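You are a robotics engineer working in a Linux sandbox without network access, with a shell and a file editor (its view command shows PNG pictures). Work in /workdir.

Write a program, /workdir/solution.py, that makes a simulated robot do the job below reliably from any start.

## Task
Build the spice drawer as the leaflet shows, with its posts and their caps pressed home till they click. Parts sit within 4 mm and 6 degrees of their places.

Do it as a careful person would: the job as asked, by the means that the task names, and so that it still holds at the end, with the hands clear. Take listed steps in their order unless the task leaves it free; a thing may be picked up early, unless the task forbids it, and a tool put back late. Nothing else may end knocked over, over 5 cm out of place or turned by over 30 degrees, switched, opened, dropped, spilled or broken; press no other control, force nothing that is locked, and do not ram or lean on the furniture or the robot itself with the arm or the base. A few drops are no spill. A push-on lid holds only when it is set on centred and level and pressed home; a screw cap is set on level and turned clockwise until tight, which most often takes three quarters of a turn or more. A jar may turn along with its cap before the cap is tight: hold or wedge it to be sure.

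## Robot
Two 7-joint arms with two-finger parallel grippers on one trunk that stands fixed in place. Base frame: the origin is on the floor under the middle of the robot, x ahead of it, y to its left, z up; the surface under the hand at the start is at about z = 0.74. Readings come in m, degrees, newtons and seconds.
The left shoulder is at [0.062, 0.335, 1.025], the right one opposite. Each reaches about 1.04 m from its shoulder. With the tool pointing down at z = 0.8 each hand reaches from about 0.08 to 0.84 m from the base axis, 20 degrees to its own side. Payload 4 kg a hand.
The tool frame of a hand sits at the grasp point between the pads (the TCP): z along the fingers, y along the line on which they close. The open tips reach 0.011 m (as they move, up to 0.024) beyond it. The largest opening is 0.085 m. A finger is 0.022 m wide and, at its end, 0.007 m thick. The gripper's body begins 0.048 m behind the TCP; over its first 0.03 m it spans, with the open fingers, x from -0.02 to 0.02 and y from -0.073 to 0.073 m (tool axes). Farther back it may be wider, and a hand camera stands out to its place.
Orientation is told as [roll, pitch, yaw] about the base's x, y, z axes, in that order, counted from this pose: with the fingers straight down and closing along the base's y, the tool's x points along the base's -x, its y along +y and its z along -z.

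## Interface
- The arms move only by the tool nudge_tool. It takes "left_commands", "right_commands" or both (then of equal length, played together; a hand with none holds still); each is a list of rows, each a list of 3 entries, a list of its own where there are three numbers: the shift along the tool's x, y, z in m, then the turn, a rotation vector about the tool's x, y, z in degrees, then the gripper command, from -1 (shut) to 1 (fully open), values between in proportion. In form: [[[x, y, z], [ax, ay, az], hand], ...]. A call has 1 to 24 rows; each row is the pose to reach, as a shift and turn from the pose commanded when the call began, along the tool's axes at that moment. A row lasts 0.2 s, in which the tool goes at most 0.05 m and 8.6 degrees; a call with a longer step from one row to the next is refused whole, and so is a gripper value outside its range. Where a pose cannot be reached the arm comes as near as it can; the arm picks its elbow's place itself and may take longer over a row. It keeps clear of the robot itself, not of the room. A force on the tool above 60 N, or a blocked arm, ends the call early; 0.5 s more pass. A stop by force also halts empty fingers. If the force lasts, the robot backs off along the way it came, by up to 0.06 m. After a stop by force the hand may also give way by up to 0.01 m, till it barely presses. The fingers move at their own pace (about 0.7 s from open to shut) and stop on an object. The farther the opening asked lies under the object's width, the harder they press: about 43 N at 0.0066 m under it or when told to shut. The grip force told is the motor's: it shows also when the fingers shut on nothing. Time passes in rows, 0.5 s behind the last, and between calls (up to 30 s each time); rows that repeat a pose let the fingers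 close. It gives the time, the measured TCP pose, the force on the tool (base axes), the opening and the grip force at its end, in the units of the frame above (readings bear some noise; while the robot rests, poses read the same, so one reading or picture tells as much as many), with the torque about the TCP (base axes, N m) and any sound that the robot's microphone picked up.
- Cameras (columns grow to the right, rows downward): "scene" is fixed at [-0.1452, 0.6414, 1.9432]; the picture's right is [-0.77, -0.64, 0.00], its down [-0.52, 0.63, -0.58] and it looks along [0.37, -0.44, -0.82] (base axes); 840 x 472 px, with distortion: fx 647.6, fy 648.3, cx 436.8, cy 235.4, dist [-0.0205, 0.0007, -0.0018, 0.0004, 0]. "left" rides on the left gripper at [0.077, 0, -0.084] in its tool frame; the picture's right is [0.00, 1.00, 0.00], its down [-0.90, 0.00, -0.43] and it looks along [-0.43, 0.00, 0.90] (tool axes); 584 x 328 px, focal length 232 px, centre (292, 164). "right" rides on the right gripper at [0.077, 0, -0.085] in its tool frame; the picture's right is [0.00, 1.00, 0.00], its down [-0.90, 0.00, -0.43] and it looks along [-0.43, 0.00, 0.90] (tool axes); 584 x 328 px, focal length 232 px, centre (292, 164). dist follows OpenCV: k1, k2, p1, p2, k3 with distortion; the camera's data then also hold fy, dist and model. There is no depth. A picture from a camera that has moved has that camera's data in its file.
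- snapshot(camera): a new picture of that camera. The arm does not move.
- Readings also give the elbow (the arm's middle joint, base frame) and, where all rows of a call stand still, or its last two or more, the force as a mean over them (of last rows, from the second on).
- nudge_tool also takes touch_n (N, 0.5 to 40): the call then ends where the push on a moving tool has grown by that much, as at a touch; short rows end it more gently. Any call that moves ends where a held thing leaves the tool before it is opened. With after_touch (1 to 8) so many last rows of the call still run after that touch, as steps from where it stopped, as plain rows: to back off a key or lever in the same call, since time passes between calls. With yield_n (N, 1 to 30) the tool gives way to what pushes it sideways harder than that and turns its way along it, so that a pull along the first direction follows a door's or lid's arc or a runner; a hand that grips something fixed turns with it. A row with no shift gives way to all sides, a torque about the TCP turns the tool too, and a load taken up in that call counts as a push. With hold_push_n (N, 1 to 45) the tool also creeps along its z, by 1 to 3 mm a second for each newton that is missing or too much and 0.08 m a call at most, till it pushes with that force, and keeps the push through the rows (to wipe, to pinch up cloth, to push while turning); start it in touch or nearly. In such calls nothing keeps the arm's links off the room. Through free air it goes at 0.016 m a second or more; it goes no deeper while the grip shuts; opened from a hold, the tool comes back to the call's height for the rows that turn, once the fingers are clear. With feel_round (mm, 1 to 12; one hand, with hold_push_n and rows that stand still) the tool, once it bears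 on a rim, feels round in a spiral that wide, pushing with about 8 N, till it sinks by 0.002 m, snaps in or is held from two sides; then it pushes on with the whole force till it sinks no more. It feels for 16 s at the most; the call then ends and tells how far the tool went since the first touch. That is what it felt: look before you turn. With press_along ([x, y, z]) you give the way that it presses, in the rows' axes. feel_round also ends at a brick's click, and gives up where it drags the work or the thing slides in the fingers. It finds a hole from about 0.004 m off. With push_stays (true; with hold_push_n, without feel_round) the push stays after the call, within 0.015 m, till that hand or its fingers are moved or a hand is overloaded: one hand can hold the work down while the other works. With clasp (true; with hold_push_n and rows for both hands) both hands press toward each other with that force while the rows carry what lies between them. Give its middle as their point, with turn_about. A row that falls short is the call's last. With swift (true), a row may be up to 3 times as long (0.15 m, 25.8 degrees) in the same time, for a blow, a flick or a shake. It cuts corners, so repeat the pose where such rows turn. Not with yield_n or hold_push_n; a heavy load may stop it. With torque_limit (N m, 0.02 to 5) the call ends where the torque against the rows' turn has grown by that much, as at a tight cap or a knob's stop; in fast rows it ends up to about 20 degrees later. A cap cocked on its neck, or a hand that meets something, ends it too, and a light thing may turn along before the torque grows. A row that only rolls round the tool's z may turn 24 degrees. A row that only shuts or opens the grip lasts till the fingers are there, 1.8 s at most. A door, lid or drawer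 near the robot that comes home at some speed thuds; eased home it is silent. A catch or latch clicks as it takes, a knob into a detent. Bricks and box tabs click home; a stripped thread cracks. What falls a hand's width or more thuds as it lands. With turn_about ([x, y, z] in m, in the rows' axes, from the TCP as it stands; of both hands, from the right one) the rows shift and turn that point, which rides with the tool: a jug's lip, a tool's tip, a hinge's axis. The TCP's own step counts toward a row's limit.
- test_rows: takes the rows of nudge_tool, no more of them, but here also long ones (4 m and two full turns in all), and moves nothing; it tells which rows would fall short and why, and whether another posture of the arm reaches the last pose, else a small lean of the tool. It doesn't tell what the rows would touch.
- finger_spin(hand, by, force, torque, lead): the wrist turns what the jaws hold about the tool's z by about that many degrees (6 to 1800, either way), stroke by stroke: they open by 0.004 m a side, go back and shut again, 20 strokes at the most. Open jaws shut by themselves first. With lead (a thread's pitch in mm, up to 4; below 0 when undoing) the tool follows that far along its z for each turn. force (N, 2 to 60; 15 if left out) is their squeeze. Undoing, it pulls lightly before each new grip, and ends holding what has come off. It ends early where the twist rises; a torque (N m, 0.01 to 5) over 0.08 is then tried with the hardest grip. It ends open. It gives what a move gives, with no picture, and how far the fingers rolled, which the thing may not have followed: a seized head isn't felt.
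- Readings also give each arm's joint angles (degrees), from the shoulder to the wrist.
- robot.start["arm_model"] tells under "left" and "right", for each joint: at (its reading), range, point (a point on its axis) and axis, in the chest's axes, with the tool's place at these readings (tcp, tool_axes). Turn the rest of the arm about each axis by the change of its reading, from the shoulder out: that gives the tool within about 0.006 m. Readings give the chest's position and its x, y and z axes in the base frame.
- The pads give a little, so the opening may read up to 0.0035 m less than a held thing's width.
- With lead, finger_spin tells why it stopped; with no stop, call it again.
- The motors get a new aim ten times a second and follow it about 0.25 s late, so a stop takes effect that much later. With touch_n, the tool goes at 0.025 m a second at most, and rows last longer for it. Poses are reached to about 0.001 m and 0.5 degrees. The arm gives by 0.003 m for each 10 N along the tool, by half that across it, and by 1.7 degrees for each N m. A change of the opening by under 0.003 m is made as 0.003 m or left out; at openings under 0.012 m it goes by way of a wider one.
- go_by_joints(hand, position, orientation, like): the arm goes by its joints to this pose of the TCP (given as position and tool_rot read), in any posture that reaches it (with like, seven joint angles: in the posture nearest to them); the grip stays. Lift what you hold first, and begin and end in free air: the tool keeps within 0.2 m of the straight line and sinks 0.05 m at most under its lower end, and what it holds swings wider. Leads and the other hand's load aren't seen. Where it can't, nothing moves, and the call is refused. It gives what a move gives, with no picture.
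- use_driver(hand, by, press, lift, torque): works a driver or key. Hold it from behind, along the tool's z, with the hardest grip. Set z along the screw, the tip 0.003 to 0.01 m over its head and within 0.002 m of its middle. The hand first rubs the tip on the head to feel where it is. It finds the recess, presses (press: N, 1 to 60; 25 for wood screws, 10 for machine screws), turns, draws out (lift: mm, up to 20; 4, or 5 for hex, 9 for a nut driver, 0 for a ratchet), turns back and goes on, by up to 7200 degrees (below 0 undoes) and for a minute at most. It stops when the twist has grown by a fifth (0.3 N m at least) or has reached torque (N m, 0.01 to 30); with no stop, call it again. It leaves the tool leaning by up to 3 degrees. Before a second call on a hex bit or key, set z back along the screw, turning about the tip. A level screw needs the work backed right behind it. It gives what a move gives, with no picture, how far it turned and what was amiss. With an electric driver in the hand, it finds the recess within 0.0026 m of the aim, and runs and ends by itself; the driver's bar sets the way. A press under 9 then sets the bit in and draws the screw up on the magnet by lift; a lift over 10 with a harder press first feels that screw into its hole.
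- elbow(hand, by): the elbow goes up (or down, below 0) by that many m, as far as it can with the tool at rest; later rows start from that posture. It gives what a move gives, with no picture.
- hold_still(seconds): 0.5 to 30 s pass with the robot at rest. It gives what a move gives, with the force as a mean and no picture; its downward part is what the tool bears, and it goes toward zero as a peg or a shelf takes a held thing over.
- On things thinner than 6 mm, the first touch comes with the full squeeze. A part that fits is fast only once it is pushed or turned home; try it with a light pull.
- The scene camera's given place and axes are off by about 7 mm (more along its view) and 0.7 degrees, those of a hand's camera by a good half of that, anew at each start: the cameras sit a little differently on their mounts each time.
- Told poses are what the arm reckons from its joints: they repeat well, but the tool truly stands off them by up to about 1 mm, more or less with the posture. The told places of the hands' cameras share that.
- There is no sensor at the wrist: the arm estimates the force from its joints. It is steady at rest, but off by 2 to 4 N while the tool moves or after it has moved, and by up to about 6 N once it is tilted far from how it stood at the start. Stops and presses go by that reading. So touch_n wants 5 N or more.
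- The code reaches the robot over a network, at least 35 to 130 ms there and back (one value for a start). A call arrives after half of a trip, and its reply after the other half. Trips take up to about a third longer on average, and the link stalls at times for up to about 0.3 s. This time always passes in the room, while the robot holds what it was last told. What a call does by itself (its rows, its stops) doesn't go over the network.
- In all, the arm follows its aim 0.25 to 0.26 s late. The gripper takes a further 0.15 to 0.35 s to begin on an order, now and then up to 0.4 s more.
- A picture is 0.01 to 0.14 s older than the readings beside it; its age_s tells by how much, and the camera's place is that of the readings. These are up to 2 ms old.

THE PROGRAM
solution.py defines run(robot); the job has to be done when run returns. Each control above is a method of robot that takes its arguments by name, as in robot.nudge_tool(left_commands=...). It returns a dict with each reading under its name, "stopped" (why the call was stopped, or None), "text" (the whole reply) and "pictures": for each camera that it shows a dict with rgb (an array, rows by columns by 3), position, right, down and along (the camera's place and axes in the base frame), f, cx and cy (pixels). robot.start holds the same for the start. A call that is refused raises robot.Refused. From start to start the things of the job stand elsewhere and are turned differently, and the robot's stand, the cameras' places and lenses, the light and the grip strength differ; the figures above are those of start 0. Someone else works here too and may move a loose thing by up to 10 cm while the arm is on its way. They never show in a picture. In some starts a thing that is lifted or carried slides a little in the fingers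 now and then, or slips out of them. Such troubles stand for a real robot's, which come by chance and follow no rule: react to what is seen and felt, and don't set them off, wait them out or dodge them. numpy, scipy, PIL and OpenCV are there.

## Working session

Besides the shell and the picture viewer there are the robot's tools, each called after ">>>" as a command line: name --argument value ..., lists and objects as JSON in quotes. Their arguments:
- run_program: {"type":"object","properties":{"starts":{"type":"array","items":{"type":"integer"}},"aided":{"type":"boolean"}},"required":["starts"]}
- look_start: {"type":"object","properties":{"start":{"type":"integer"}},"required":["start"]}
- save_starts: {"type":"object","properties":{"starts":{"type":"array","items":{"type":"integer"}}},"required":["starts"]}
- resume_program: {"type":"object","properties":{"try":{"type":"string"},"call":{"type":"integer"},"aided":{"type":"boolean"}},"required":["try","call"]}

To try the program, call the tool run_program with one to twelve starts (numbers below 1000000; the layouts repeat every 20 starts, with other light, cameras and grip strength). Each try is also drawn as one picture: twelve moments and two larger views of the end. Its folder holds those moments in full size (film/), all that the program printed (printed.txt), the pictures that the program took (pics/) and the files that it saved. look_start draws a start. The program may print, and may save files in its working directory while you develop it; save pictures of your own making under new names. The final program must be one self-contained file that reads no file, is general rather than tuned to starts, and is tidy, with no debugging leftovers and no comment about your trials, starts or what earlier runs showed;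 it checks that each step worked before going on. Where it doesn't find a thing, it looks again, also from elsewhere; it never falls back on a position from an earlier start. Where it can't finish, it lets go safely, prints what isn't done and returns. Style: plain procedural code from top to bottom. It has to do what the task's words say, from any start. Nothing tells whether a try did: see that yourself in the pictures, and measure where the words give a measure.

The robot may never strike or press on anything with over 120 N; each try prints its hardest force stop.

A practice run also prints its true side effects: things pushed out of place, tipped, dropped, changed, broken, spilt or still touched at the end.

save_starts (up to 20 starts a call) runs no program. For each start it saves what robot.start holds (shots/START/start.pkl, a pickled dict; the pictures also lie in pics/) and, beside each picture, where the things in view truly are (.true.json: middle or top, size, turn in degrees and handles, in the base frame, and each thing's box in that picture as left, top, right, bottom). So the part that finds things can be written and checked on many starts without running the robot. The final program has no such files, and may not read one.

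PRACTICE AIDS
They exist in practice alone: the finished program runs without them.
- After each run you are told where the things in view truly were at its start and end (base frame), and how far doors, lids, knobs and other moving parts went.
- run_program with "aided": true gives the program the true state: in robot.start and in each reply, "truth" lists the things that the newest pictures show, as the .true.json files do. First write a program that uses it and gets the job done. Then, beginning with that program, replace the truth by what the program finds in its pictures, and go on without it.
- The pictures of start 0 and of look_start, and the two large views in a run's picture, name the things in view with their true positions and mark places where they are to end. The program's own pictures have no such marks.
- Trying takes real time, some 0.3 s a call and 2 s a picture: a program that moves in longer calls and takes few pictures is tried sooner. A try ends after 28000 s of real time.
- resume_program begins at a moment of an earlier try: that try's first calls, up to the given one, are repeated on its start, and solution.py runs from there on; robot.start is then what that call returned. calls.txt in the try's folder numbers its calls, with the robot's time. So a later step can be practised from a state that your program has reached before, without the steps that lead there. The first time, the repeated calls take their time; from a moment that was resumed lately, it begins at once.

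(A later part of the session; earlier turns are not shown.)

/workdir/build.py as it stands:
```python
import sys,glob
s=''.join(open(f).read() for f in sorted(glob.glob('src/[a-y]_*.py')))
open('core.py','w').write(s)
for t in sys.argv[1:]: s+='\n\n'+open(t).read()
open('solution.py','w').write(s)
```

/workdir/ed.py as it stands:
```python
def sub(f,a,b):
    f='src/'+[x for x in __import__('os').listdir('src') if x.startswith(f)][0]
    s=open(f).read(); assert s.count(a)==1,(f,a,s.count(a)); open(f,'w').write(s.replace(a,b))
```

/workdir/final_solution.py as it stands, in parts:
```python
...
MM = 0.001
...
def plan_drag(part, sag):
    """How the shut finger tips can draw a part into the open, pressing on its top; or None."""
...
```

```bash
cd /workdir; cat src/g_main.py; cat dbg.py; cat final.py
```

```text
# ---------------------------------------------------------------- the job


def start_up(robot):
    vars(world).update(robot=robot, reading=robot.start, parts=[], lost=[], fixed=[], missed=[], finds=[], held=None,
                       busy="left", clicked=False, searched=False, troubles=0, ceiling=SAFE_Z, site=None)
    world.aim = {hand: measured(hand) for hand in HANDS}
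    world.asked = {hand: WIDE_OPEN for hand in HANDS}
    world.arms = {hand: arm_geometry(robot.start, hand) for hand in HANDS}
    world.camera_fix = {hand: np.eye(4) for hand in HANDS}
    world.white = {hand: np.float32([175, 158, 140]) for hand in HANDS}


def take_stock():
    """Find the bottom, all parts, and what else is on the table."""
    views = []
    for hand in HANDS[::-1]:
        use_hand(hand)
        place, seen = survey(hand)
        views += seen
    if place[0, 1] < 0:
        place = place @ pose(turn=(0, 0, 180))
    world.parts = [changed(new_part("bottom", place), built=True)]
    region = place[:2, 3] + [[-0.32, -0.72], [0.4, 0.72]]
    for kind in COUNTS:
        find_upright(kind, views, region)
    map_table(views, region)
    world.site = choose_site()
    debug("site", (world.site - world.parts[0].place)[:3, 3], yaw_of(world.site))


def open_places():
    """The kinds and places that are still to be filled, in the leaflet's order, the far ones first."""
    return [(kind, place) for kind, places in STEPS
            for place in sorted(places, key=lambda place: -(world.site @ place)[0, 3])
            if not any(gap_between(part.slot, place)[0] < 0.02 for part in built(kind))]


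def fitted_place(kind, place):
    """The dividers follow the ribs, wherever the front and the back have come to sit."""
    if "divider" not in kind:
        return place
    into = inverse(world.parts[0].place)
    front, back = ((into @ built(wall)[0].place)[0, 3] for wall in ("front", "back"))
    turn = -np.degrees((back - front) / (2 * HOLE_Y * MM)) * (kind == "short divider")
    return shifted(place, ((front + back) / 2, 0, 0)) @ pose(turn=(0, 0, turn))


def find_lost(views, point):
    """Bring the lost parts that the views show back among the known ones."""
    lines = lines_in_space(views) if world.lost else []
    for part in sorted(world.lost, key=lambda part: -part.shape.high[0]):
        if (place := find_anywhere(part, lines, views, point)) is None:
            continue
        world.lost = [other for other in world.lost if other is not part]
        sunk = TABLE_Z - transform(place, part.shape.corners)[:, 2].min()
        part = new_part(part.kind, raised(place, np.clip(sunk, 0, 2 * MM)))
        part.vague = is_astray(part) and np.linalg.norm((middle_of(part) - point)[:2]) > 0.06
        world.parts.append(part)
        world.finds.append(middle_of(part))
        debug("NOTE found", part.kind, middle_of(part), part.place[2, :3], yaw_of(part.place))
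        for (kind, seat), turn in product(open_places(), turns_alike(part.kind)):
            if kind == part.kind and kind not in CLICKING and misfit(part, world.parts[0].place @ seat @ turn) < 4 * MM:
                count_as_built(part, seat @ turn)


def look_again(point):
    """Look closely round a point, and bring what is known of the drawer and the parts up to date."""
    hand = OTHER[world.held.hand] if world.held else "left" if point[1] > 0 else "right"
    use_hand(hand)
    set_fingers(hand, WIDE_OPEN)
    views, bottom = look_round(hand, point), world.parts[0]
    if len(views) < 3:
        return
    if gap_to(bottom, [[*point[:2], TABLE_Z]]) < 0.16:
        try:
            refit_drawer(views, bottom.place)
        except Trouble:
            refit_drawer(views, bottom.place, drawer_guess(views))
    find_lost(views, point)
    doubted = [part for part in world.parts[1:] if np.linalg.norm((middle_of(part) - point)[:2]) < 0.16
               and not (part.built and part.kind in CLICKING or world.held and world.held.part is part)]
    gone = [part for part in doubted if not (sits_well(part, views, 4 * MM) if part.built else is_there(part, views))]
    for part in gone:
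        lose(part)
    if gone:
        find_lost(views, point)
    standing = all_but(world.held.part) if world.held else world.parts
    world.ceiling = max(SAFE_Z, *(transform(part.place, part.shape.corners)[:, 2].max() + 0.014 for part in standing))


def search():
    """Look for the lost parts all over the table, first near where they were last."""
    last = middle_of(world.lost[0])
    spots = [np.array([x, y, TABLE_Z]) for x in (0.36, 0.52, 0.68) for y in np.arange(-0.54, 0.55, 0.18)]
    for spot in sorted([last, *spots], key=lambda spot: np.linalg.norm(spot - last)):
        if world.lost:
            look_again(spot)
    world.searched = True
    world.troubles += bool(world.lost)


def track_down(kind):
    """Search for what is lost, and see from nearer what has only been seen from aside."""
    if world.lost and not (world.searched and loose(kind)):
        search()
    for part in loose():
        if part.vague:
            lose(part)
            look_again(middle_of(part))


def make_room(kind):
    """Park the other kinds of parts that are in the drawer's way, and draw it to its site."""
    for part in loose():
        if part.kind != kind and not part.checked:
            if is_in_the_way(part):
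                park(part)
            part.checked = True
    distance, angle = gap_between(world.site, world.parts[0].place)
    if built("post") and (distance > 0.012 or angle > 4):
        pull_drawer()
        look_again(world.site[:3, 3])


def build_in(kind):
    """Set one part of this kind into the drawer; one that has fallen goes first."""
    places = [fitted_place(kind, place) for other, place in open_places() if other == kind]
    parts = [world.held.part] if world.held else list(filter(is_astray, loose(kind))) or loose(kind)
    for place in places:
        target = world.parts[0].place @ place
        if plan := cheapest(plan_delivery(part, target) for part in parts):
            break
    else:
        if parts and (world.troubles or is_astray(parts[0])):
            park(parts[0])
        raise Trouble(f"no {kind} can be brought to its place", world.parts[0].place[:3, 3])
    debug("BUILD", kind, plan.hand, plan.cost, plan.part.place[:2, 3], "to", target[:2, 3], "heading", heading_of(plan.source),
          "tilt", tilt_of(plan.source), plan.grasp.tool[:3, 3] * 1e3, plan.opening, "HANDOVER" if plan.taker else "")
    if world.held:
        world.held = plan
    else:
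        pick(plan)
    use_hand(plan.hand)
    if plan.taker:
        hand_over(plan)
    insert(world.held, place)


def stand_back():
    """Bring both hands up and away; only a part that is properly held stays in the fingers."""
    for hand in sorted(HANDS, key=lambda hand: hand == world.busy):
        if not holds(hand) and world.asked[hand] == SHUT:
            set_fingers(hand, min(opening_of(hand) + 0.01, WIDE_OPEN))
        rise(hand, aloft(world.aim[hand], world.held.grasp)[2, 3] if holds(hand) else world.ceiling + 0.04)
        go_to_rest(hand)


def next_step():
    """Do the next thing that is due."""
    if world.site is None:
        take_stock()
    if world.held and (world.troubles > 2 or world.held.part.kind != open_places()[0][0]):
        park(world.held.part)
    if not world.held:
        track_down(open_places()[0][0])
        make_room(open_places()[0][0])
    kind = open_places()[0][0]
    checkpoint()
    build_in(kind)
    if kind in ("front", "back") or not open_places():
        look_again(world.parts[0].place[:3, 3])


def assemble():
    """Go step by step; after a trouble stand back, look again and go on. Tells why it gave up."""
    reason = point = None
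    for _ in range(80):
        try:
            if reason:
                stand_back()
                if world.parts:
                    look_again(point)
            if world.parts and not open_places():
                return None
            next_step()
            reason, world.troubles = None, 0
        except (Trouble, ValueError, world.robot.Refused) as trouble:
            reason, point = (*trouble.args, measured(world.busy)[:3, 3])[:2]
            debug("TROUBLE", repr(trouble)[:8], reason, point)
            world.troubles += 1
            if world.troubles > 7:
                break
    return reason or "parts keep coming out of their places"


def wind_up():
    """Set down what is still held, on a free spot or else straight below, and bring the hands clear."""
    if world.held:
        with suppress(Trouble, world.robot.Refused):
            park(world.held.part)
    if plan := world.held:
        with suppress(Trouble, world.robot.Refused):
            move(plan.hand, raised(world.aim[plan.hand], TABLE_Z - world.aim[plan.hand][2, 3]), 0.004, touch=5)
            let_go(plan, passing_opening(plan))
    with suppress(Trouble, world.robot.Refused):
        stand_back()


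def run(robot):
    start_up(robot)
    reason = assemble()
    wind_up()
    if reason:
        missing = [f"{count - len(built(kind))} x {kind}" for kind, count in COUNTS.items() if count > len(built(kind))]
        print(f"Not done, because {reason}. Still to be set in: {', '.join(missing) or 'nothing'}.")
    else:
        print("The spice drawer is built.")
import pickle, traceback, sys, base64, zlib
LOG=[];PICS=[];TRUTH=[]
def note(tag,part):
    LOG.append(dict(tag=tag,kind=part.kind,place=part.place.copy(),time=world.reading['time'],n=len(PICS),truth=TRUTH[-1] if TRUTH else None))
def take_view(h):
    r=world.robot.snapshot(camera=h); pic=r['pictures'][h]
    if r.get('truth'): TRUTH.append(r['truth'])
    PICS.append(dict(hand=h,tag='',pic={**pic,'rgb':cv2.imencode('.png',np.uint8(pic['rgb']))[1]},read={k:v for k,v in world.reading.items() if k!='pictures'},truth=r.get('truth'),
       parts=[(p.kind,p.place.copy(),p.built) for p in world.parts],held=world.held and (world.held.part.kind,world.held.hand,world.held.grasp.tool.copy())))
    return make_view(h,pic)
class Proxy:
    def __init__(s,robot,n=0): s.r=robot; s.start=robot.start; s.Refused=robot.Refused; s.n=n; s.f=open('replies.txt','w')
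    def __getattr__(s,name):
        def call(**k):
            try: r=getattr(s.r,name)(**k)
            except s.Refused as e:
                print(s.n,name,'REFUSED',str(e)[:200],k.get('hand'),np.round(k.get('position',0),3),np.round(k.get('like',0)),file=s.f); raise
            s.n+=1
            if name!='snapshot':
                h=k.get('hand') or ('left' if 'left_commands' in k else 'right')
                heard=[l for l in r['text'].split('\n') if 'heard' in l]
                print(s.n,r['time'],name[:5],h,r[h+'_position'],r[h+'_force'],r[h+'_moment'],r[h+'_gripper_width'],r[h+'_finger_force'],np.int32(r[h+'_joint angles']),r['stopped'] or '',*heard,file=s.f)
                if r['stopped'] and 'touch_n' not in k or any('snap' not in l for l in heard) or 'left the tool' in (r['stopped'] or ''): print('   !!',s.n,r['time'],r['stopped'],heard)
            return r
        return call
def checkpoint():
    d={k:v for k,v in vars(world).items() if k not in('robot','reading')}
    d['last_view']={h:SimpleNamespace(**{**vars(v),'rgb':np.zeros(v.rgb.shape,np.uint8),'edges':None}) for h,v in world.last_view.items()}
    open('ck_%04d.pkl'%world.robot.n,'wb').write(zlib.compress(pickle.dumps(d))); print('CK',world.robot.n,world.reading['time'])
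RESUME=None
def run(robot):
    np.set_printoptions(suppress=True,precision=2,linewidth=200)
    out=sys.stdout; sys.stdout=open('debug.txt','w'); msg='DONE'
    try:
        if RESUME:
            vars(world).update(pickle.loads(zlib.decompress(base64.b64decode(RESUME[1]))))
            world.robot=Proxy(robot,RESUME[0]); world.reading=robot.start
            for p in world.parts: p.shape=SHAPES[p.kind]; p.vague=getattr(p,"vague",is_astray(p) and not p.built)
            world.searched=getattr(world,"searched",False); world.finds=getattr(world,"finds",[])
            if 'left_position' not in world.reading or True: take_reply(world.robot.hold_still(seconds=0.5))
            resumed()
        else:
            start_up(Proxy(robot)); job()
    except Exception as e:
        traceback.print_exc(file=sys.stdout); msg='FAILED '+repr(e)
    sys.stdout.close(); sys.stdout=out; world.robot.f.close()
    print(msg,sum(p.built for p in world.parts))
    for i in range(0,len(PICS),90): pickle.dump(PICS[i:i+90],open('log_%02d.pkl'%(i//90),'wb'))
    pickle.dump(dict(log=[],notes=LOG,fix=world.camera_fix,white=world.white,start={k:v for k,v in robot.start.items() if k!='pictures'}),open('log.pkl','wb'))
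def job():
    reason = assemble()
    wind_up()
    if reason: raise RuntimeError(reason)
def resumed(): job()
# builds the deliverable: src without the debugging statements
import ast,glob,sys
s=''.join(open(f).read() for f in sorted(glob.glob('src/[a-y]_*.py')))
lines=s.split('\n'); drop=set()
for n in ast.walk(ast.parse(s)):
    if isinstance(n,ast.Expr) and isinstance(n.value,ast.Call) and getattr(n.value.func,'id','') in('debug','note','checkpoint'):
        drop|=set(range(n.lineno-1,n.end_lineno))
    if isinstance(n,ast.FunctionDef) and n.name=='debug':
        drop|=set(range(n.lineno-3,n.end_lineno))
out='\n'.join(l for i,l in enumerate(lines) if i not in drop)
t=ast.parse(out)
open('final_solution.py','w').write(out)
if 'go' in sys.argv: open('solution.py','w').write(out)
for f in ast.walk(t):
    if isinstance(f,ast.FunctionDef):
        st={n.id for n in ast.walk(f) if isinstance(n,ast.Name) and isinstance(n.ctx,ast.Store)}|{a.arg for a in f.args.args}
        ld={n.id for n in ast.walk(f) if isinstance(n,ast.Name) and isinstance(n.ctx,ast.Load)}
        if st-ld-{'_'}: print('unused in',f.name,st-ld-{'_'})
names={n.id for n in ast.walk(t) if isinstance(n,ast.Name) and isinstance(n.ctx,ast.Load)}
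for n in t.body:
    if isinstance(n,ast.FunctionDef) and n.name not in names|{'run'}: print('unused function',n.name)
    if isinstance(n,ast.Assign):
        for m in ast.walk(n.targets[0]):
            if isinstance(m,ast.Name) and m.id not in names: print('unused constant',m.id)
print('long lines:',[i+1 for i,l in enumerate(out.split('\n')) if len(l)>120])
print(len(out.split('\n')),'lines')
```

```bash
cd /workdir; cat src/e_planning.py
```

```text
# ---------------------------------------------------------------- planning

SAFE_Z = 0.87  # above the finished drawer
CLICKING = ("post", "cap")
PANELS = ("front", "back", "side", "short divider", "long divider")
CAP_SEAT = 81.5
HANDOVER_COST = 5


def slot(x, y, z=0, yaw=0):
    return flat_pose(x * MM, y * MM, z * MM, yaw)


STEPS = [  # the leaflet's steps, with the places in the bottom's frame; the front is at -y
    ("post", [slot(a * HOLE_X, b * HOLE_Y) for a, b in CORNERS]),
    ("front", [slot(0, -HOLE_Y)]),
    ("back", [slot(0, HOLE_Y, yaw=180)]),
    ("side", [slot(a * HOLE_X, 0, yaw=90) for a in (-1, 1)]),
    ("short divider", [slot(a * PITCH, 0, yaw=90) for a in (-1, 0, 1)]),
    ("long divider", [slot(0, 0)]),
    ("long rail", [slot(0, b * HOLE_Y, 66) for b in (-1, 1)]),
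    ("short rail", [slot(a * HOLE_X, 0, 66, 90) for a in (-1, 1)]),
    ("cap", [slot(a * HOLE_X, b * HOLE_Y, CAP_SEAT) for a, b in CORNERS]),
]


def turns_alike(kind):
    """The turns about the vertical that leave a part as it is."""
    count = {"post": 4, "cap": 4, "front": 1, "back": 1}.get(kind, 2)
    return [pose(turn=(0, 0, 360 * index / count)) for index in range(count)]


def cloud_below(points):
    """The points and all below them: what a hand can meet that comes from above."""
    drops = np.arange(0, points[:, 2].max() - TABLE_Z, 8 * MM)
    cloud = (points - drops[:, None, None] * [0, 0, 1]).reshape(-1, 3)
    return cloud[cloud[:, 2] > TABLE_Z]


def obstacles(parts):
    clouds = [cloud_below(transform(part.place, part.shape.outline)) for part in parts]
    return np.vstack([np.zeros((0, 3)), *clouds, *world.fixed])


def rack_under(part):
    """Points on the rack that holds a post or panel."""
    half = part.shape.high[0] / MM
    rack = [box(21, 21, (0, 22))] if part.kind == "post" else [
        *(box(half - 20, y, (0, 4)) for y in (5, 15)),
        *(box((a * (half - 46), a * (half - 30)), 20, (0, 24)) for a in (-1, 1))]
    foot = flat_pose(*part.place[:2, 3], TABLE_Z, yaw_of(part.place))
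    return cloud_below(transform(foot, box_edges(rack, shares_for_touching)[0]))


def gap_to(part, points):
    return box_distance(transform(inverse(part.place), np.asarray(points)), part.shape.hull).min()


def clearance(tool, opening, cloud):
    points = transform(inverse(tool), cloud)
    points = points[(np.abs(points[:, :2]) < [0.125, 0.095]).all(1) & (points[:, 2] < 0.04)]
    return box_distance(points, hand_boxes(opening)).min() if len(points) else 0.015


def floor_gap(tool, opening):
    """How far the hand is from the table and from the drawer's bottom."""
    corners = transform(tool, box_corners(hand_boxes(opening)))
    return min(corners[:, 2].min() - TABLE_Z, gap_to(world.parts[0], corners))


def corners_with(grasp):
    """The corners of the hand and of the part in its grasp, in the tool's frame."""
    return np.vstack([transform(inverse(grasp.tool), grasp.shape.corners), box_corners(hand_boxes(grasp.width))])


def aloft(tool, grasp):
    """The tool raised until it and the part in its grasp are above everything else."""
    return raised(tool, world.ceiling - transform(tool, corners_with(grasp))[:, 2].min())


def fingers_fit(tool, width, shape):
    """Whether nothing but the pads meets the part itself."""
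    distances = box_distance(transform(inverse(tool), shape.outline), hand_boxes(width + MM))
    return distances[:, :2].min() > 0 and distances[:, 2:].min() > 0.4 * MM


def depths_for(kind, height):
    """How far below a part's top the finger tips may go, in mm, each with a cost."""
    if height > 40:
        return {"post": {36: 0, 20: 0.8, 8: 1.4}, "front": {21: 0}}.get(kind, {32: 0, 24: 0.4, 17: 0.75})
    return {min(height - 2, 24): 0, 7: 2} if height > 9 else {height + 5: 0, height - 1: 0.3}


@cache
def grasps_on(kind, face, skew=0):
    """Ways to take a part that has this face up, or a panel that slopes by skew, across its edges.

    Each tells the tool in the part's frame, the width between the pads, and a cost.
    """
    shape, rest = SHAPES[kind], pose(turn=(skew, 0, 0)) @ FACES[face]
    corners = transform(rest, box_corners(shape.hull[:1]))
    middle, size = corners.mean(0), np.ptp(corners, axis=0).round(5)
    slope = shape.hull[0, 1, 2] * abs(np.sin(np.radians(skew)))
    depths, grasps = depths_for(kind, (size[2] - slope) / MM), []
    for heading, offset, depth, tilt in product(
            range(0, 360, 90), (0, 32.5, -32.5, 55, -55, 97, -97), depths, range(-45, 56, 10)):
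        length, width = size[1::-1] if heading % 180 else size[:2]
        if width > 0.07 or abs(offset) * MM > 0.4 * length:
            continue
        corner = FINGER_HALF_WIDTH * abs(np.sin(np.radians(tilt)))
        down = slope + depth * MM - corner
        tips = (offset * MM + np.tan(np.radians(tilt)) * down / 2, 0, size[2] / 2 - down)
        tool = flat_pose(*middle, heading) @ tool_pose(tips, 0, tilt) @ pose((0, 0, -finger_reach(width)))
        tool = inverse(rest) @ tool
        cost = ((offset - 5) / 60) ** 2 + depths[depth] + 2 * (corner / (depth * MM)) ** 2 + abs(skew) / 12
        if cost < 8 and fingers_fit(tool, width, shape):
            grasps.append(SimpleNamespace(tool=tool, width=width, cost=cost, shape=shape, face=face, depth=depth * MM))
    return grasps


def grasps_for(part):
    """The grasps on the faces of a part that point upward, each with a lean of the tool and its cost."""
    for face, rest in enumerate(FACES):
        up = rest[:3, :3] @ part.place[2, :3]
        if up[2] < 0.25:
            continue
        slope, grasps, leans = np.degrees(np.arctan2(up[1], up[2])), grasps_on(part.kind, face), [(0, 0)]
        if "rail" in part.kind:
            leans += [(-12, 4), (12, 4)]
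        elif part.kind in PANELS and face in (1, 2):
            grasps = grasps + [grasp for skew in (-20, -10, 10, 20) if abs(skew - slope) < 12
                               for grasp in grasps_on(part.kind, face, skew)]
        elif part.kind in PANELS and face in (0, 5):
            leans += [(-lean * np.sign(slope), lean / 15) for lean in (20, 35, 50, 62) if lean < abs(slope) + 5]
        yield from ((grasp, lean, cost) for grasp in grasps for lean, cost in leans)


def closing(part, grasp, lean):
    """The tool as the fingers close and once they are shut, and the width at which they meet the part.

    With a lean the fingers right the part as they close: a rail rolls between them, and a
    sloping panel is raised about its lower edge.
    """
    tool = part.place @ grasp.tool
    if part.kind not in PANELS or not lean:
        tips = pose((0, 0, finger_reach(grasp.width)))
        tool = raised(tool @ tips @ pose(turn=(lean, 0, 0)) @ inverse(tips),
                      (grasp.width / 2 + 15 * MM) * abs(np.sin(np.radians(lean))))
        return tool, tool, grasp.width
    rest = FACES[grasp.face]
    edges = np.sort(transform(rest, part.shape.hull[0])[:, 2])
    shut, start = (moved_by(part.place @ inverse(rest) @ pose((0, 0, height)), np.array([0, 0, 0, lean, 0, 0])) @ tool
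                   for height in edges)
    down_slope = -(part.place @ inverse(rest))[:3, 2] @ start[:3, 1] * grasp.depth / np.cos(np.radians(lean))
    return start @ pose((0, down_slope / 2, 0)), shut, abs(down_slope) + grasp.width / np.cos(np.radians(lean))


def pose_cost(hand, tool, grasp, best_tilt):
    """How awkward it is for the arm to bring the tool down to this pose."""
    tilt = tilt_of(tool)
    if abs(tilt) > 65 or abs(tool[2, 1]) > 0.82:
        return np.inf
    strain = strain_at(hand, tool)
    if np.isfinite(strain):
        strain = max(strain, strain_at(hand, aloft(tool, grasp)))
    return strain + ((tilt - best_tilt) / 35) ** 2 + max(-tilt, 0) / 10 + 3 * tool[2, 1] ** 2


def way_out(tool):
    """The steepest way up that keeps the pads in their planes."""
    return unit(np.array([0, 0, 1]) - tool[2, 1] * tool[:3, 1])


def room_for(tool, width, cloud):
    """The opening round this width with which the hand fits in here, and a cost for a tight fit."""
    way = [tool] + [shifted(tool, step * way_out(tool)) for step in (0.02, 0.04) if abs(tool[2, 1]) > 0.25]
    for margin, least, cost in (8 * MM, 3 * MM, 0), (4 * MM, 3 * MM, 1), (2.5 * MM, 0, 4):
        opening = min(width + 2 * margin, WIDE_OPEN)
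        if floor_gap(tool, opening) > 0 and (gap := min(clearance(each, opening, cloud) for each in way)) > least:
            return opening, cost + max(1 - gap / (10 * MM), 0)
    return None, np.inf


def room_at_source(plan, cloud):
    if plan.lean and clearance(plan.shut, plan.grasp.width, cloud) < 0:
        return None, np.inf
    return room_for(plan.source, plan.span, cloud)


def room_at_goal(plan, cloud):
    return room_for(plan.goal, plan.grasp.width, cloud)


def changed(plan, **changes):
    return SimpleNamespace(**{**vars(plan), **changes})


def marks_of(tool):
    """Where the TCP and the camera are; by these a pose that has failed is known again."""
    return list(transform(tool, np.array([np.zeros(3), CAMERA_IN_TOOL])))


def pick_options(part):
    """The grasps that the arms can reach, each with its hand; for a part in hand, just that hold."""
    if world.held and world.held.part is part:
        plan = world.held
        return [changed(plan, source=world.aim[plan.hand], span=plan.grasp.width, lean=0, cost=0, taker=None)]
    options = []
    for hand, (grasp, lean, cost) in product(HANDS, grasps_for(part)):
        source, shut, span = closing(part, grasp, lean)
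        cost += grasp.cost + pose_cost(hand, source, grasp, 10)
        cost += sum(0.7 * np.exp(-(np.linalg.norm(mark - spot) / 0.025) ** 2)
                    for mark, spot in product(marks_of(source), world.missed))
        if cost < 12 and span < 0.072:
            options.append(SimpleNamespace(part=part, hand=hand, grasp=grasp, lean=lean, source=source,
                                           shut=shut, span=span, cost=cost, taker=None))
    return options


def placings(options, target):
    """The ways in which the holds can set their part on the target, cheapest first."""
    plans = []
    for option in options:
        for turn in turns_alike(option.part.kind):
            tool = target @ turn @ option.grasp.tool
            cost = option.cost + pose_cost(option.hand, tool, option.grasp, 10 if option.part.kind in CLICKING else 15)
            if cost < 14:
                plans.append(changed(option, cost=cost, turn=turn, goal=tool))
    return sorted(plans, key=lambda plan: plan.cost)


def plan_move(options, target, cloud):
    """The cheapest way for one hand to take a part to the target, or None."""
    best = None
    for plan in placings(options, target):
        if best and plan.cost > best.cost:
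            break
        plan.opening, at_source = room_at_source(plan, cloud)
        if plan.opening:
            plan.release, at_target = room_at_goal(plan, cloud)
            plan.cost += at_source + at_target + gap_between(plan.source, plan.goal)[1] / 360
            if plan.release and (not best or plan.cost < best.cost):
                best = plan
    return best


def with_room(plans, room_at, cloud):
    """The cheapest of the plans whose hand fits in at one of their poses, with that opening."""
    result = []
    for plan in sorted(plans, key=lambda plan: plan.cost):
        opening, cost = room_at(plan, cloud)
        if opening:
            result.append(changed(plan, opening=opening, release=opening, cost=plan.cost + cost))
        if len(result) == 150:
            break
    return result


@cache
def hand_points(opening):
    return box_edges(hand_boxes(opening), lambda length: np.linspace(0, 1, int(length / 0.012) + 2))[0]


def passing_opening(plan):
    return plan.grasp.width + 16 * MM


def hands_apart(first, second):
    """Whether one hand can come and go while the other holds the same part."""
    other = inverse(first.grasp.tool) @ second.grasp.tool
    return all(box_distance(transform(pose((0, 0, back)) @ other, hand_points(passing_opening(second))),
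                            hand_boxes(passing_opening(first))).min() > 0.012 for back in (0, 0.025, 0.05))


def plan_meeting(giver, taker):
    """A pose of the part in the air at which both arms reach it with ease, each from its side; or None."""
    angles = list(product(range(0, 360, 20), range(-80, 81, 20), range(0, 360, 20)))
    turns = Rotation.from_euler("xyz", angles, degrees=True)
    suits = np.minimum(*(turns.apply(plan.grasp.tool[:3, 2]) @ [0.35, -0.65 * SIDE[plan.hand], -0.65]
                         for plan in (giver, taker)))
    middle, choices = (giver.grasp.tool[:3, 3] + taker.grasp.tool[:3, 3]) / 2, []
    for turn, x in product(turns[np.argsort(-suits)[:80]].as_rotvec(degrees=True), (0.45, 0.55)):
        meeting = pose((x, 0, 1), turn) @ pose(-middle)
        tools = [meeting @ plan.grasp.tool for plan in (giver, taker)]
        lift = 0.03 + max(aloft(tool, plan.grasp)[2, 3] - tool[2, 3] for tool, plan in zip(tools, (giver, taker)))
        strain = sum(strain_at(plan.hand, raised(each, lift)) for tool, plan in zip(tools, (giver, taker))
                     for each in (tool, backed_off(tool)))
        choices.append((strain, raised(meeting, lift)))
    for strain, meeting in sorted(choices, key=lambda choice: choice[0])[:20]:
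        if strain < 5 and way_to_rest_is_clear(giver, taker, meeting) and way_to_rest_is_clear(taker, giver, meeting):
            return meeting
    return None


def way_to_rest_is_clear(leaver, holder, meeting):
    cloud = np.vstack([transform(meeting, holder.grasp.shape.outline), *world.fixed,
                       transform(meeting @ holder.grasp.tool, hand_points(holder.grasp.width))])
    start = backed_off(meeting @ leaver.grasp.tool)
    steps = [start, *route(leaver.hand, start, resting_pose(leaver.hand))]
    return all(clearance(tool, passing_opening(leaver), cloud) > 0.014
               for first, second in zip(steps, steps[1:]) for tool in line_to(first, second, 0.04))


def plan_handover(options, target, cloud):
    """The cheapest way for one hand to take a part and for the other to set it on the target, or None."""
    part = options[0].part
    holds_on = [SimpleNamespace(part=part, hand=hand, grasp=grasp, cost=grasp.cost, taker=None)
                for hand, grasp in product(HANDS, grasps_on(part.kind, 0))]
    pairs = []
    for hand in HANDS:
        givers = with_room([option for option in options if option.hand == hand], room_at_source, cloud)
        takers = placings([hold for hold in holds_on if hold.hand != hand], target) if givers else []
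        pairs += product(givers, with_room(takers, room_at_goal, cloud))
    tried = 0
    for giver, taker in sorted(pairs, key=lambda pair: pair[0].cost + pair[1].cost)[:4000]:
        if hands_apart(giver, taker) and hands_apart(taker, giver):
            if (meeting := plan_meeting(giver, taker)) is not None:
                return changed(giver, taker=taker, meeting=meeting, cost=giver.cost + taker.cost + HANDOVER_COST)
            if (tried := tried + 1) > 25:
                break
    return None


def cheapest(plans):
    return min(filter(None, plans), key=lambda plan: plan.cost, default=None)


def plan_delivery(part, target):
    """The best way to get a part to the target, with one hand or from hand to hand; or None."""
    options, cloud = pick_options(part), obstacles(all_but(part))
    direct = plan_move(options, target, cloud)
    if not options or direct and direct.cost < HANDOVER_COST + 2:
        return direct
    return cheapest([direct, plan_handover(options, target, cloud)])


def direct_cost(part, targets, cloud):
    options = pick_options(part)
    plan = cheapest(plan_move(options, target, cloud) for target in targets)
    return plan.cost if plan else np.inf


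def is_in_the_way(part):
    """Whether a part lies on the drawer's site, or so near that it will be hard to take in its turn."""
    own = transform(inverse(world.site) @ part.place, part.shape.outline) * [1, 1, 0]
    distance = box_distance(own, SHAPES["bottom"].hull).min()
    if not 8 * MM < distance < 0.1:
        return distance < 0.1
    order = [kind for kind, _ in STEPS]
    step = order.index(part.kind)
    others = [new_part(kind, world.site @ place) for kind, places in STEPS[:step] for place in places]
    others += [other for other in loose() if order.index(other.kind) >= step and other is not part]
    targets = [world.site @ place for place in STEPS[step][1]]
    return direct_cost(part, targets, obstacles([new_part("bottom", world.site), *others])) > 3.5


def room_under(shape, place):
    """How far the part would be from all that is not bare table."""
    cells = np.int32((transform(place, shape.outline[::5])[:, :2] - world.region[0]) / CELL)
    cells = np.clip(cells, 0, np.array(world.room.shape[::-1]) - 1)
    return world.room[cells[:, 1], cells[:, 0]].min()


def plan_parking(part):
    """A way to take the part to a spot on the table from which it is easily built in; or None."""
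    cloud = obstacles(all_but(part))
    options = [option for option in pick_options(part) if room_at_source(option, cloud)[0]]
    if not options:
        return None
    drawer = [new_part(kind, world.site @ place) for kind, places in STEPS[:1] + STEPS[6:8] for place in places]
    later = np.vstack([cloud, obstacles(drawer)])
    targets = [world.site @ place for place in dict(STEPS)[part.kind]]
    rest = FACES[cheapest(options).grasp.face]
    if part.kind == "cap" and abs(rest[2, 2]) < 0.5:  # set down aslant, it topples from its edge onto its rim
        rest = pose(turn=(40, 0, 0))
    rest = raised(rest, TABLE_Z - transform(rest, part.shape.corners)[:, 2].min())
    spots = np.argwhere(world.room[::20, ::20] > 0.02)[:, ::-1] * 20 * CELL + world.region[0]
    effort = np.linalg.norm(spots - part.place[:2, 3], axis=1) + np.linalg.norm(np.abs(spots) - [0.48, 0.3], axis=1)
    best, tried = None, 0
    for spot, yaw in product(spots[effort.argsort()], range(0, 360, 45)):
        place = flat_pose(*spot, 0, yaw) @ rest
        near = transform(inverse(place), later[np.linalg.norm(later[:, :2] - spot, axis=1) < 0.2])
        if room_under(part.shape, place) < 12 * MM or box_distance(near, part.shape.hull).min(initial=1) < 30 * MM:
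            continue
        if plan := plan_move(options, place, cloud):
            plan.place = place
            plan.cost += min(direct_cost(new_part(part.kind, place), targets, later), 2 * HANDOVER_COST)
            best = cheapest([best, plan])
        tried += 1
        if tried > 300 or best and best.cost < cheapest(options).cost + 1 + tried / 10:
            break
    return best


def can_be_gripped(part, cloud):
    return any(room_at_source(option, cloud)[0] for option in pick_options(part) if option.cost < 5)


def plan_clearing(part):
    """A way to park a neighbour that keeps the hands from this part and does not lie under it; or None."""
    under = cloud_below(transform(part.place, part.shape.outline))
    near = sorted((other for other in loose() if other is not part and gap_to(other, under) > -2 * MM),
                  key=lambda other: gap_to(other, under))[:5]
    for count in range(4):
        for group in combinations(near, count):
            if can_be_gripped(part, obstacles(all_but(part, *group))):
                return next(filter(None, map(plan_parking, group)), None)
    return None


def ways_to_drag(part, cloud):
    """Straight shifts on which a part meets nothing new; first those that end where it can be gripped."""
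    upright = max((part.place @ inverse(rest) for rest in FACES), key=lambda place: place[2, 2])
    frame = flat_pose(*middle_of(part), yaw_of(upright))
    corners = transform(inverse(frame) @ part.place, part.shape.corners)
    outline = np.array([[corners.min(0) + 2 * MM, corners.max(0) + [-2 * MM, -2 * MM, 1]]])
    points = transform(inverse(frame), cloud)
    points = points[(points[:, 2] > outline[0, 0, 2]) & (box_distance(points, outline)[:, 0] < 0.25)]
    room = np.minimum(points[:, 2] - outline[0, 0, 2], 0.06) / 2
    apart, ways = box_distance(points, outline)[:, 0] > 0, []
    for angle in np.radians(np.arange(0, 360, 15)):
        for length in np.arange(0.004, 0.2, 0.004):
            shift = length * np.array([np.cos(angle), np.sin(angle), 0])
            gaps, end = box_distance(points - shift, outline)[:, 0], transform(frame, shift)
            if (gaps[apart] < 0).any() or not min(0.34, frame[0, 3]) <= end[0] <= max(0.72, frame[0, 3]):
                break
            cost = length / 15 - (gaps - room).min(initial=0.02) + max(np.linalg.norm(end[:2]) - 0.7, 0) / 15
            cost += 0.02 * sum(np.linalg.norm(end - spot) < 0.03 for spot in world.missed)
            if length > 0.02:
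                ways.append((cost, end - frame[:3, 3]))
    shifts = []
    for _, shift in sorted(ways, key=lambda way: way[0]):
        if len(shifts) < 40 and all(np.linalg.norm(shift - other) > 0.014 for other in shifts):
            shifts.append(shift)
    return sorted(shifts, key=lambda shift: not can_be_gripped(
        new_part(part.kind, shifted(part.place, shift)), cloud)), upright


def may_press(tool, cloud, sag):
    """Whether the shut hand is clear of other things here, even if it sinks so far."""
    return clearance(raised(tool, -sag), SHUT, cloud) > 3 * MM


def plan_drag(part, sag):
    """How the shut finger tips can draw a part into the open, pressing on its top; or None."""
    cloud = obstacles(all_but(part))
    shifts, upright = ways_to_drag(part, cloud)
    body = transform(inverse(upright) @ part.place, part.shape.hull[0])
    middle, half = body.mean(0), np.abs(body[1] - body[0]) / 2
    shares = [(x, y, 1) for x, y in product((0, -0.5, 0.5), repeat=2) if min(half[:2] + (np.array([x, y]) == 0)) > 0.02]
    spots, presses = transform(upright, middle + half * shares), []
    for hand, spot, heading, tilt in product(HANDS, spots, range(0, 360, 30), (0, 7, 15, 30)):
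        tool = tool_pose(spot, heading, tilt) @ pose((0, 0, -finger_reach(SHUT)))
        tool = raised(tool, FINGER_HALF_WIDTH * np.sin(np.radians(tilt)))
        cost = max(strain_at(hand, tool), strain_at(hand, raised(tool, 0.14))) + tilt / 15
        if cost < 6 and may_press(tool, cloud, sag):
            presses.append(SimpleNamespace(hand=hand, source=tool, lever=spot - middle_of(part), cost=cost))
    for shift in shifts:
        way = unit(shift)
        plans = [changed(each, shift=shift,
                         cost=each.cost + 50 * abs(np.cross(each.lever, way)[2]) - 20 * each.lever @ way)
                 for each in presses]
        for plan in sorted(plans, key=lambda plan: plan.cost)[:40]:
            goal = shifted(plan.source, shift)
            if strain_at(plan.hand, goal) < 4 and all(
                    may_press(tool, cloud, sag) for tool in line_to(plan.source, goal, 0.012)):
                return plan
    return None


def choose_site():
    """Where the drawer has to be for all walls to be in reach: as near as can be to where it is."""
    bottom = world.parts[0]
    walls = [(pick_options(part), places) for kind, places in STEPS[1:4] for part in loose(kind)[:1]]
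    cloud = obstacles([part for part in loose() if part.shape.high[2] > 0.03])
    sites = []
    for pull, turn in sorted(product((0, 15, 30, 44), (0, -5, 5, -10, 10)),
                             key=lambda move: move[0] + 5 * abs(move[1])):
        site = shifted(bottom.place, (-pull * MM, 0, 0)) @ pose(turn=(0, 0, turn))
        if sites and box_distance(transform(inverse(site), cloud), bottom.shape.hull).min() < 8 * MM:
            continue
        plans = [plan_move(options, site @ place, cloud[:0]) for options, places in walls for place in places]
        costs = [plan.cost if plan else 20 for plan in plans]
        sites.append((sum(costs), site))
        if max(costs, default=0) < 2.5:
            return site
    return min(sites, key=lambda entry: entry[0])[1]


def arm_points(hand, tool):
    """Points along the arm that holds its tool so."""
    shoulder, lengths = world.arms[hand]
    wrist = tool[:3, 3] - lengths[2] * tool[:3, 2]
    elbow = (shoulder + wrist) / 2 + [0, 0.1 * SIDE[hand], 0.25]
    return np.vstack([np.linspace(elbow, wrist, 6), np.linspace(wrist, tool[:3, 3], 6),
                      transform(tool, CAMERA_IN_TOOL)])


def blur_from(hand, tool, part, worker):
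    """How vaguely the camera of this tool would show how the part sits in the worker's fingers."""
    last = world.last_view[hand]
    view = SimpleNamespace(**vars(last))
    view.told = tool @ inverse(last.tool) @ last.told
    view.hands = [(tool, hand_boxes(WIDE_OPEN)[:11]), (worker, hand_boxes(opening_of(OTHER[hand])))]
    points, directions = visible_edges(view, [(part.shape, part.place)], blockers_but(world.held.part))
    if len(points) < 20:
        return np.inf
    _, normals, jacobian = edge_geometry(view, points, directions, worker)
    rows = np.einsum("ni,nij->nj", normals, jacobian)[:, [0, 2, 4]] * [1, 1, 1 / np.radians(part.shape.high.max())]
    return np.sqrt(len(part.shape.points) * np.trace(np.linalg.inv(rows.T @ rows + np.eye(3)))) / (5 * MM)


def arm_gap(hand, tool):
    """How far the arm would be from the other one."""
    others = arm_points(OTHER[hand], world.aim[OTHER[hand]])
    return np.linalg.norm(arm_points(hand, tool)[:, None] - others, axis=2).min()


def watching_poses(hand, part):
    """Where the free hand can watch the other one at work, best first."""
    middle, worker, choices = middle_of(part), world.aim[OTHER[hand]], []
    for bearing, (out, up), lean, heading in product(
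            range(0, 360, 30), ((0.21, 0.15), (0.28, 0.17), (0.26, 0.26)), (25, 50), range(0, 360, 45)):
        stand = flat_pose(*middle, bearing) @ pose((out, 0, up), (0, lean, 0))
        tool = stand @ tool_pose((0, 0, 0), heading, 10) @ pose(-CAMERA_IN_TOOL)
        if tool[2, 3] < world.ceiling + 0.02 or tool[0, 3] < 0.2 or (gap := arm_gap(hand, tool)) < 0.16:
            continue
        if (strain := strain_at(hand, tool)) < 1.5:
            crossing = max((middle[1] - stand[1, 3]) * SIDE[hand], 0)
            choices.append((blur_from(hand, tool, part, worker) + strain / 2 + 5 * crossing + 10 * max(0.2 - gap, 0)
                            + gap_between(world.aim[hand], tool)[1] / 300, tool))
    cloud = obstacles(world.parts)
    for cost, tool in sorted(choices, key=lambda choice: choice[0])[:30]:
        way = line_to(world.aim[hand], tool, 0.05)
        if np.isfinite(cost) and clearance(tool, opening_of(hand), cloud) > 0.014 and all(
                arm_gap(hand, step) > 0.14 for step in way[len(way) // 3:]):
            debug("  watch", cost, tool[:3, 3])
            yield tool
```

```bash
cd /workdir; ls runs/034_start300 runs/034_start300/film; cat runs/034_start300/printed.txt; cat pm.py; cat ev.sh; cat inj.py
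```

```text
runs/034_start300:
calls.txt
film
film.png
pics
printed.txt
solution.py

runs/034_start300/film:
00_0s.png
01_46s.png
02_96s.png
03_161s.png
04_255s.png
05_412s.png
06_632s.png
07_779s.png
08_962s.png
09_1186s.png
10_1460s.png
11_1706s.png
The spice drawer is built.
# pm.py RUN t0 t1 [step] : montage of a run's pictures by time
import sys,glob,re,cv2,json,numpy as np
d=sys.argv[1]; a,b=float(sys.argv[2]),float(sys.argv[3]); st=int(sys.argv[4]) if len(sys.argv)>4 else 1
T=[(int(l.split()[0]),float(l.split()[1])) for l in open(d+'/calls.txt') if 'snapshot' in l]
fs=sorted((int(re.findall(r'(\d+)_',f.split('/')[-1])[0]),f) for f in glob.glob(d+'/pics/*.png'))[-len(T):]
sel=[(n,t,f) for (n,t),(_,f) in zip(T,fs) if a<=t<=b][::st][:30]; ims=[]
for n,t,f in sel:
    im=cv2.resize(cv2.imread(f),(390,219),interpolation=cv2.INTER_AREA); cv2.putText(im,'%d %s %s'%(n,f.split('_')[-1][:1],t),(3,14),0,0.5,(0,255,255),1); ims.append(im)
    print(n,t,f.split('/')[-1],json.load(open(f[:-3]+'json'))['position'])
ims+=[ims[0]*0]*(-len(ims)%5)
cv2.imwrite('o.png',np.vstack([np.hstack(ims[i:i+5]) for i in range(0,len(ims),5)]))
for d in "$@"; do echo "== $d $(cat $d/printed.txt)"; grep -E "TROUBLE|NOTE|park|HANDOVER|taken|Error|dragged|!!" $d/debug.txt | grep -v "left the tool\|thud" | sed -E 's/ +/ /g; s/ heading.*HANDOVER/ HANDOVER/; s/NOTE //' | cut -c1-${W:-130}; done
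# practice harness: lets go of carried parts at random moments
class Proxy(Proxy):
    def go_by_joints(s,**k):
        call=super().__getattr__; h=k['hand']
        if 'rng' not in vars(s):
            s.rng=np.random.default_rng(int(abs(s.start['left_position'][0]*1e4+s.start['right_position'][1]*1e6))+SEED)
            s.when=set(s.rng.choice(20,NDROP,replace=False,p=np.array(WEIGHTS)/sum(WEIGHTS))+1); s.plan=None
        n=len(built())
        if holds(h) and n in s.when and not world.troubles and s.rng.uniform()<0.55:
            s.when.discard(n)
            goal=np.eye(4); goal[:3,:3]=Rotation.from_euler('xyz',k['orientation'],degrees=True).as_matrix()@TOOL_AT_ZERO; goal[:3,3]=k['position']
            line=line_to(world.aim[h],goal,0.02); line=line[:max(1,int(s.rng.uniform()*len(line)+0.5))][:22]
            rows=[[st[:3,3].tolist(),turn_of(st).tolist(),-1] for st in (inverse(world.aim[h])@g for g in line)]
            r=call('nudge_tool')(**{h+'_commands':rows})
            if not r['stopped']:
                call('nudge_tool')(**{h+'_commands':[[[0,0,0],[0,0,0],min(1,2*(opening_of(h)+0.012)/WIDE_OPEN-1)]]})
                r=call('nudge_tool')(**{h+'_commands':[[[0,0,0],[0,0,0],-1]]})
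                debug('NOTE INJECT',world.held.part.kind,r[h+'_position'])
            return {**r,'stopped':'injected'}
        return call('go_by_joints')(**k)
SEED=1; NDROP=4; WEIGHTS=[1]*16+[0.6]*4
```

```bash
cd /workdir; cat > endm.py <<'EOF'
# endm.py RUN... : the last look-round picture(s) of each run
import sys,glob,re,cv2,numpy as np
ims=[]
for d in sys.argv[1:]:
    fs=sorted((int(re.findall(r'(\d+)_',f.split('/')[-1])[0]),f) for f in glob.glob(d+'/pics/*.png'))
    for k in (-3,-1):
        im=cv2.imread(fs[k][1]); im=cv2.resize(im,(486,273),interpolation=cv2.INTER_AREA)
        cv2.putText(im,d.split('/')[-1],(3,14),0,0.5,(0,255,255),1); ims.append(im)
ims+=[ims[0]*0]*(-len(ims)%4)
cv2.imwrite('o.png',np.vstack([np.hstack(ims[i:i+4]) for i in range(0,len(ims),4)]))
EOF
python3 endm.py runs/034_start3*; tail -5 runs/034_start300/calls.txt | cut -c1-200
```

```text
1110 1696.6 s go_by_joints
1111 1696.7 s snapshot
1112 1702.5 s go_by_joints
1113 1704.7 s go_by_joints
1114 1706.5 s go_by_joints
```

View /workdir/o.png

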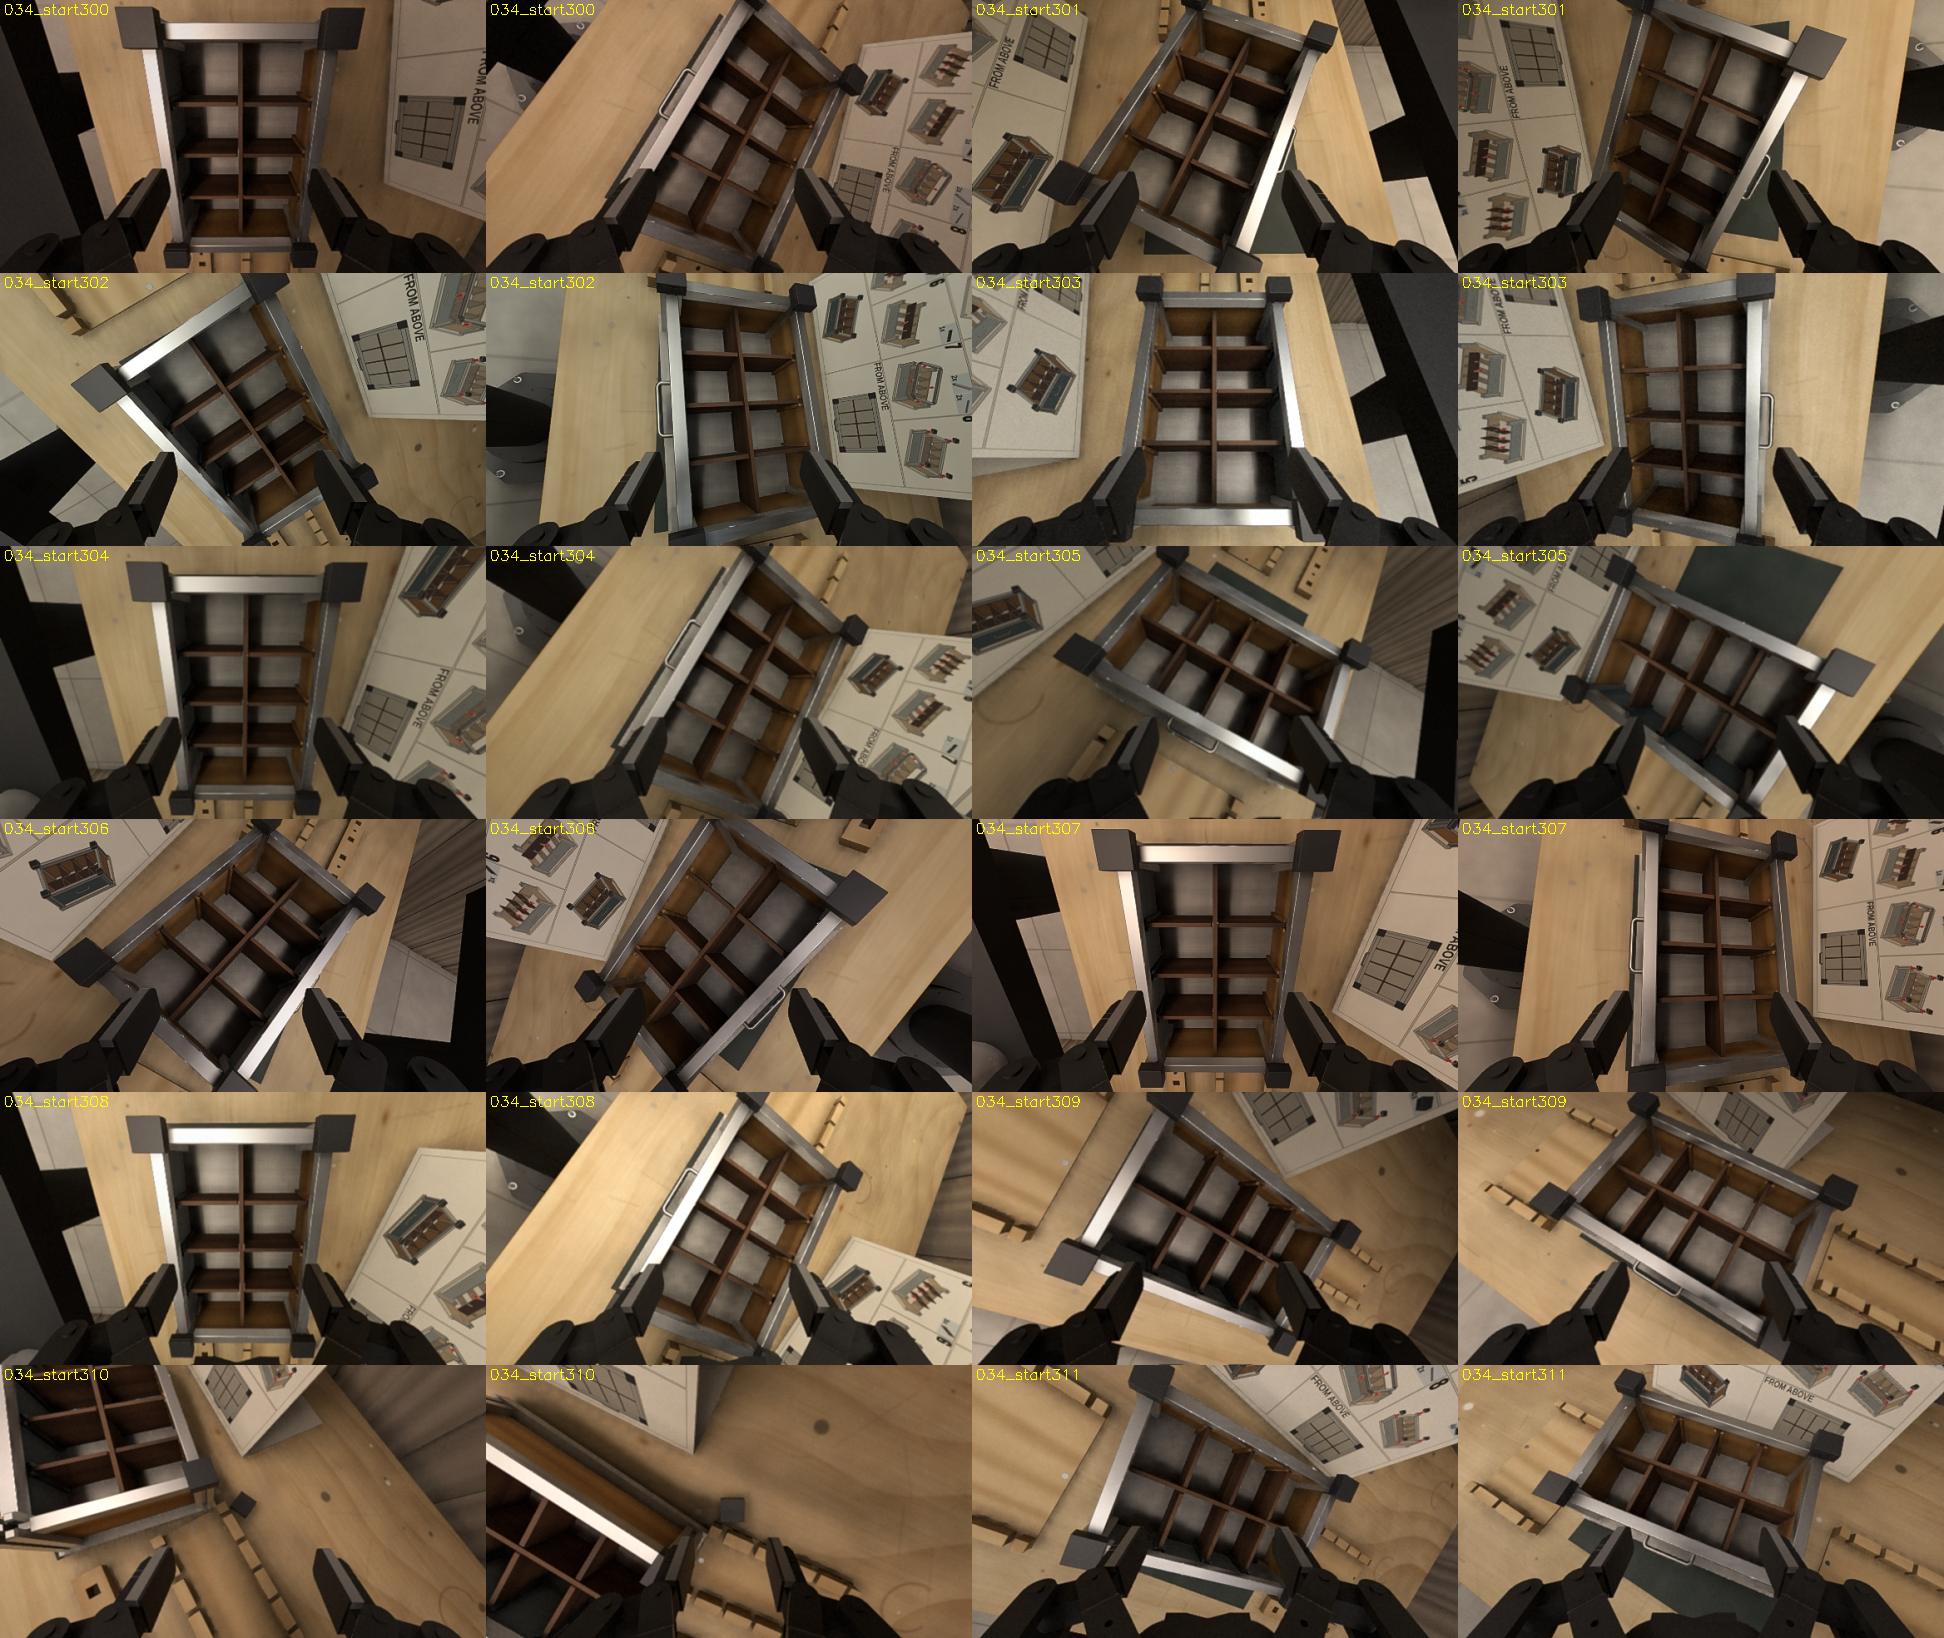

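```bash
cd /workdir; python3 - <<'EOF'
from ed import sub
sub('f_', "    if plan := plan_drag(part, 0.014) or plan_drag(part, 0.004):\n", "    if plan := next(filter(None, (plan_drag(part, sag * MM) for sag in (14, 9, 4))), None):\n")
EOF
cp -r src src_v5; python3 build.py dbg.py
```

```text
(no output)
```

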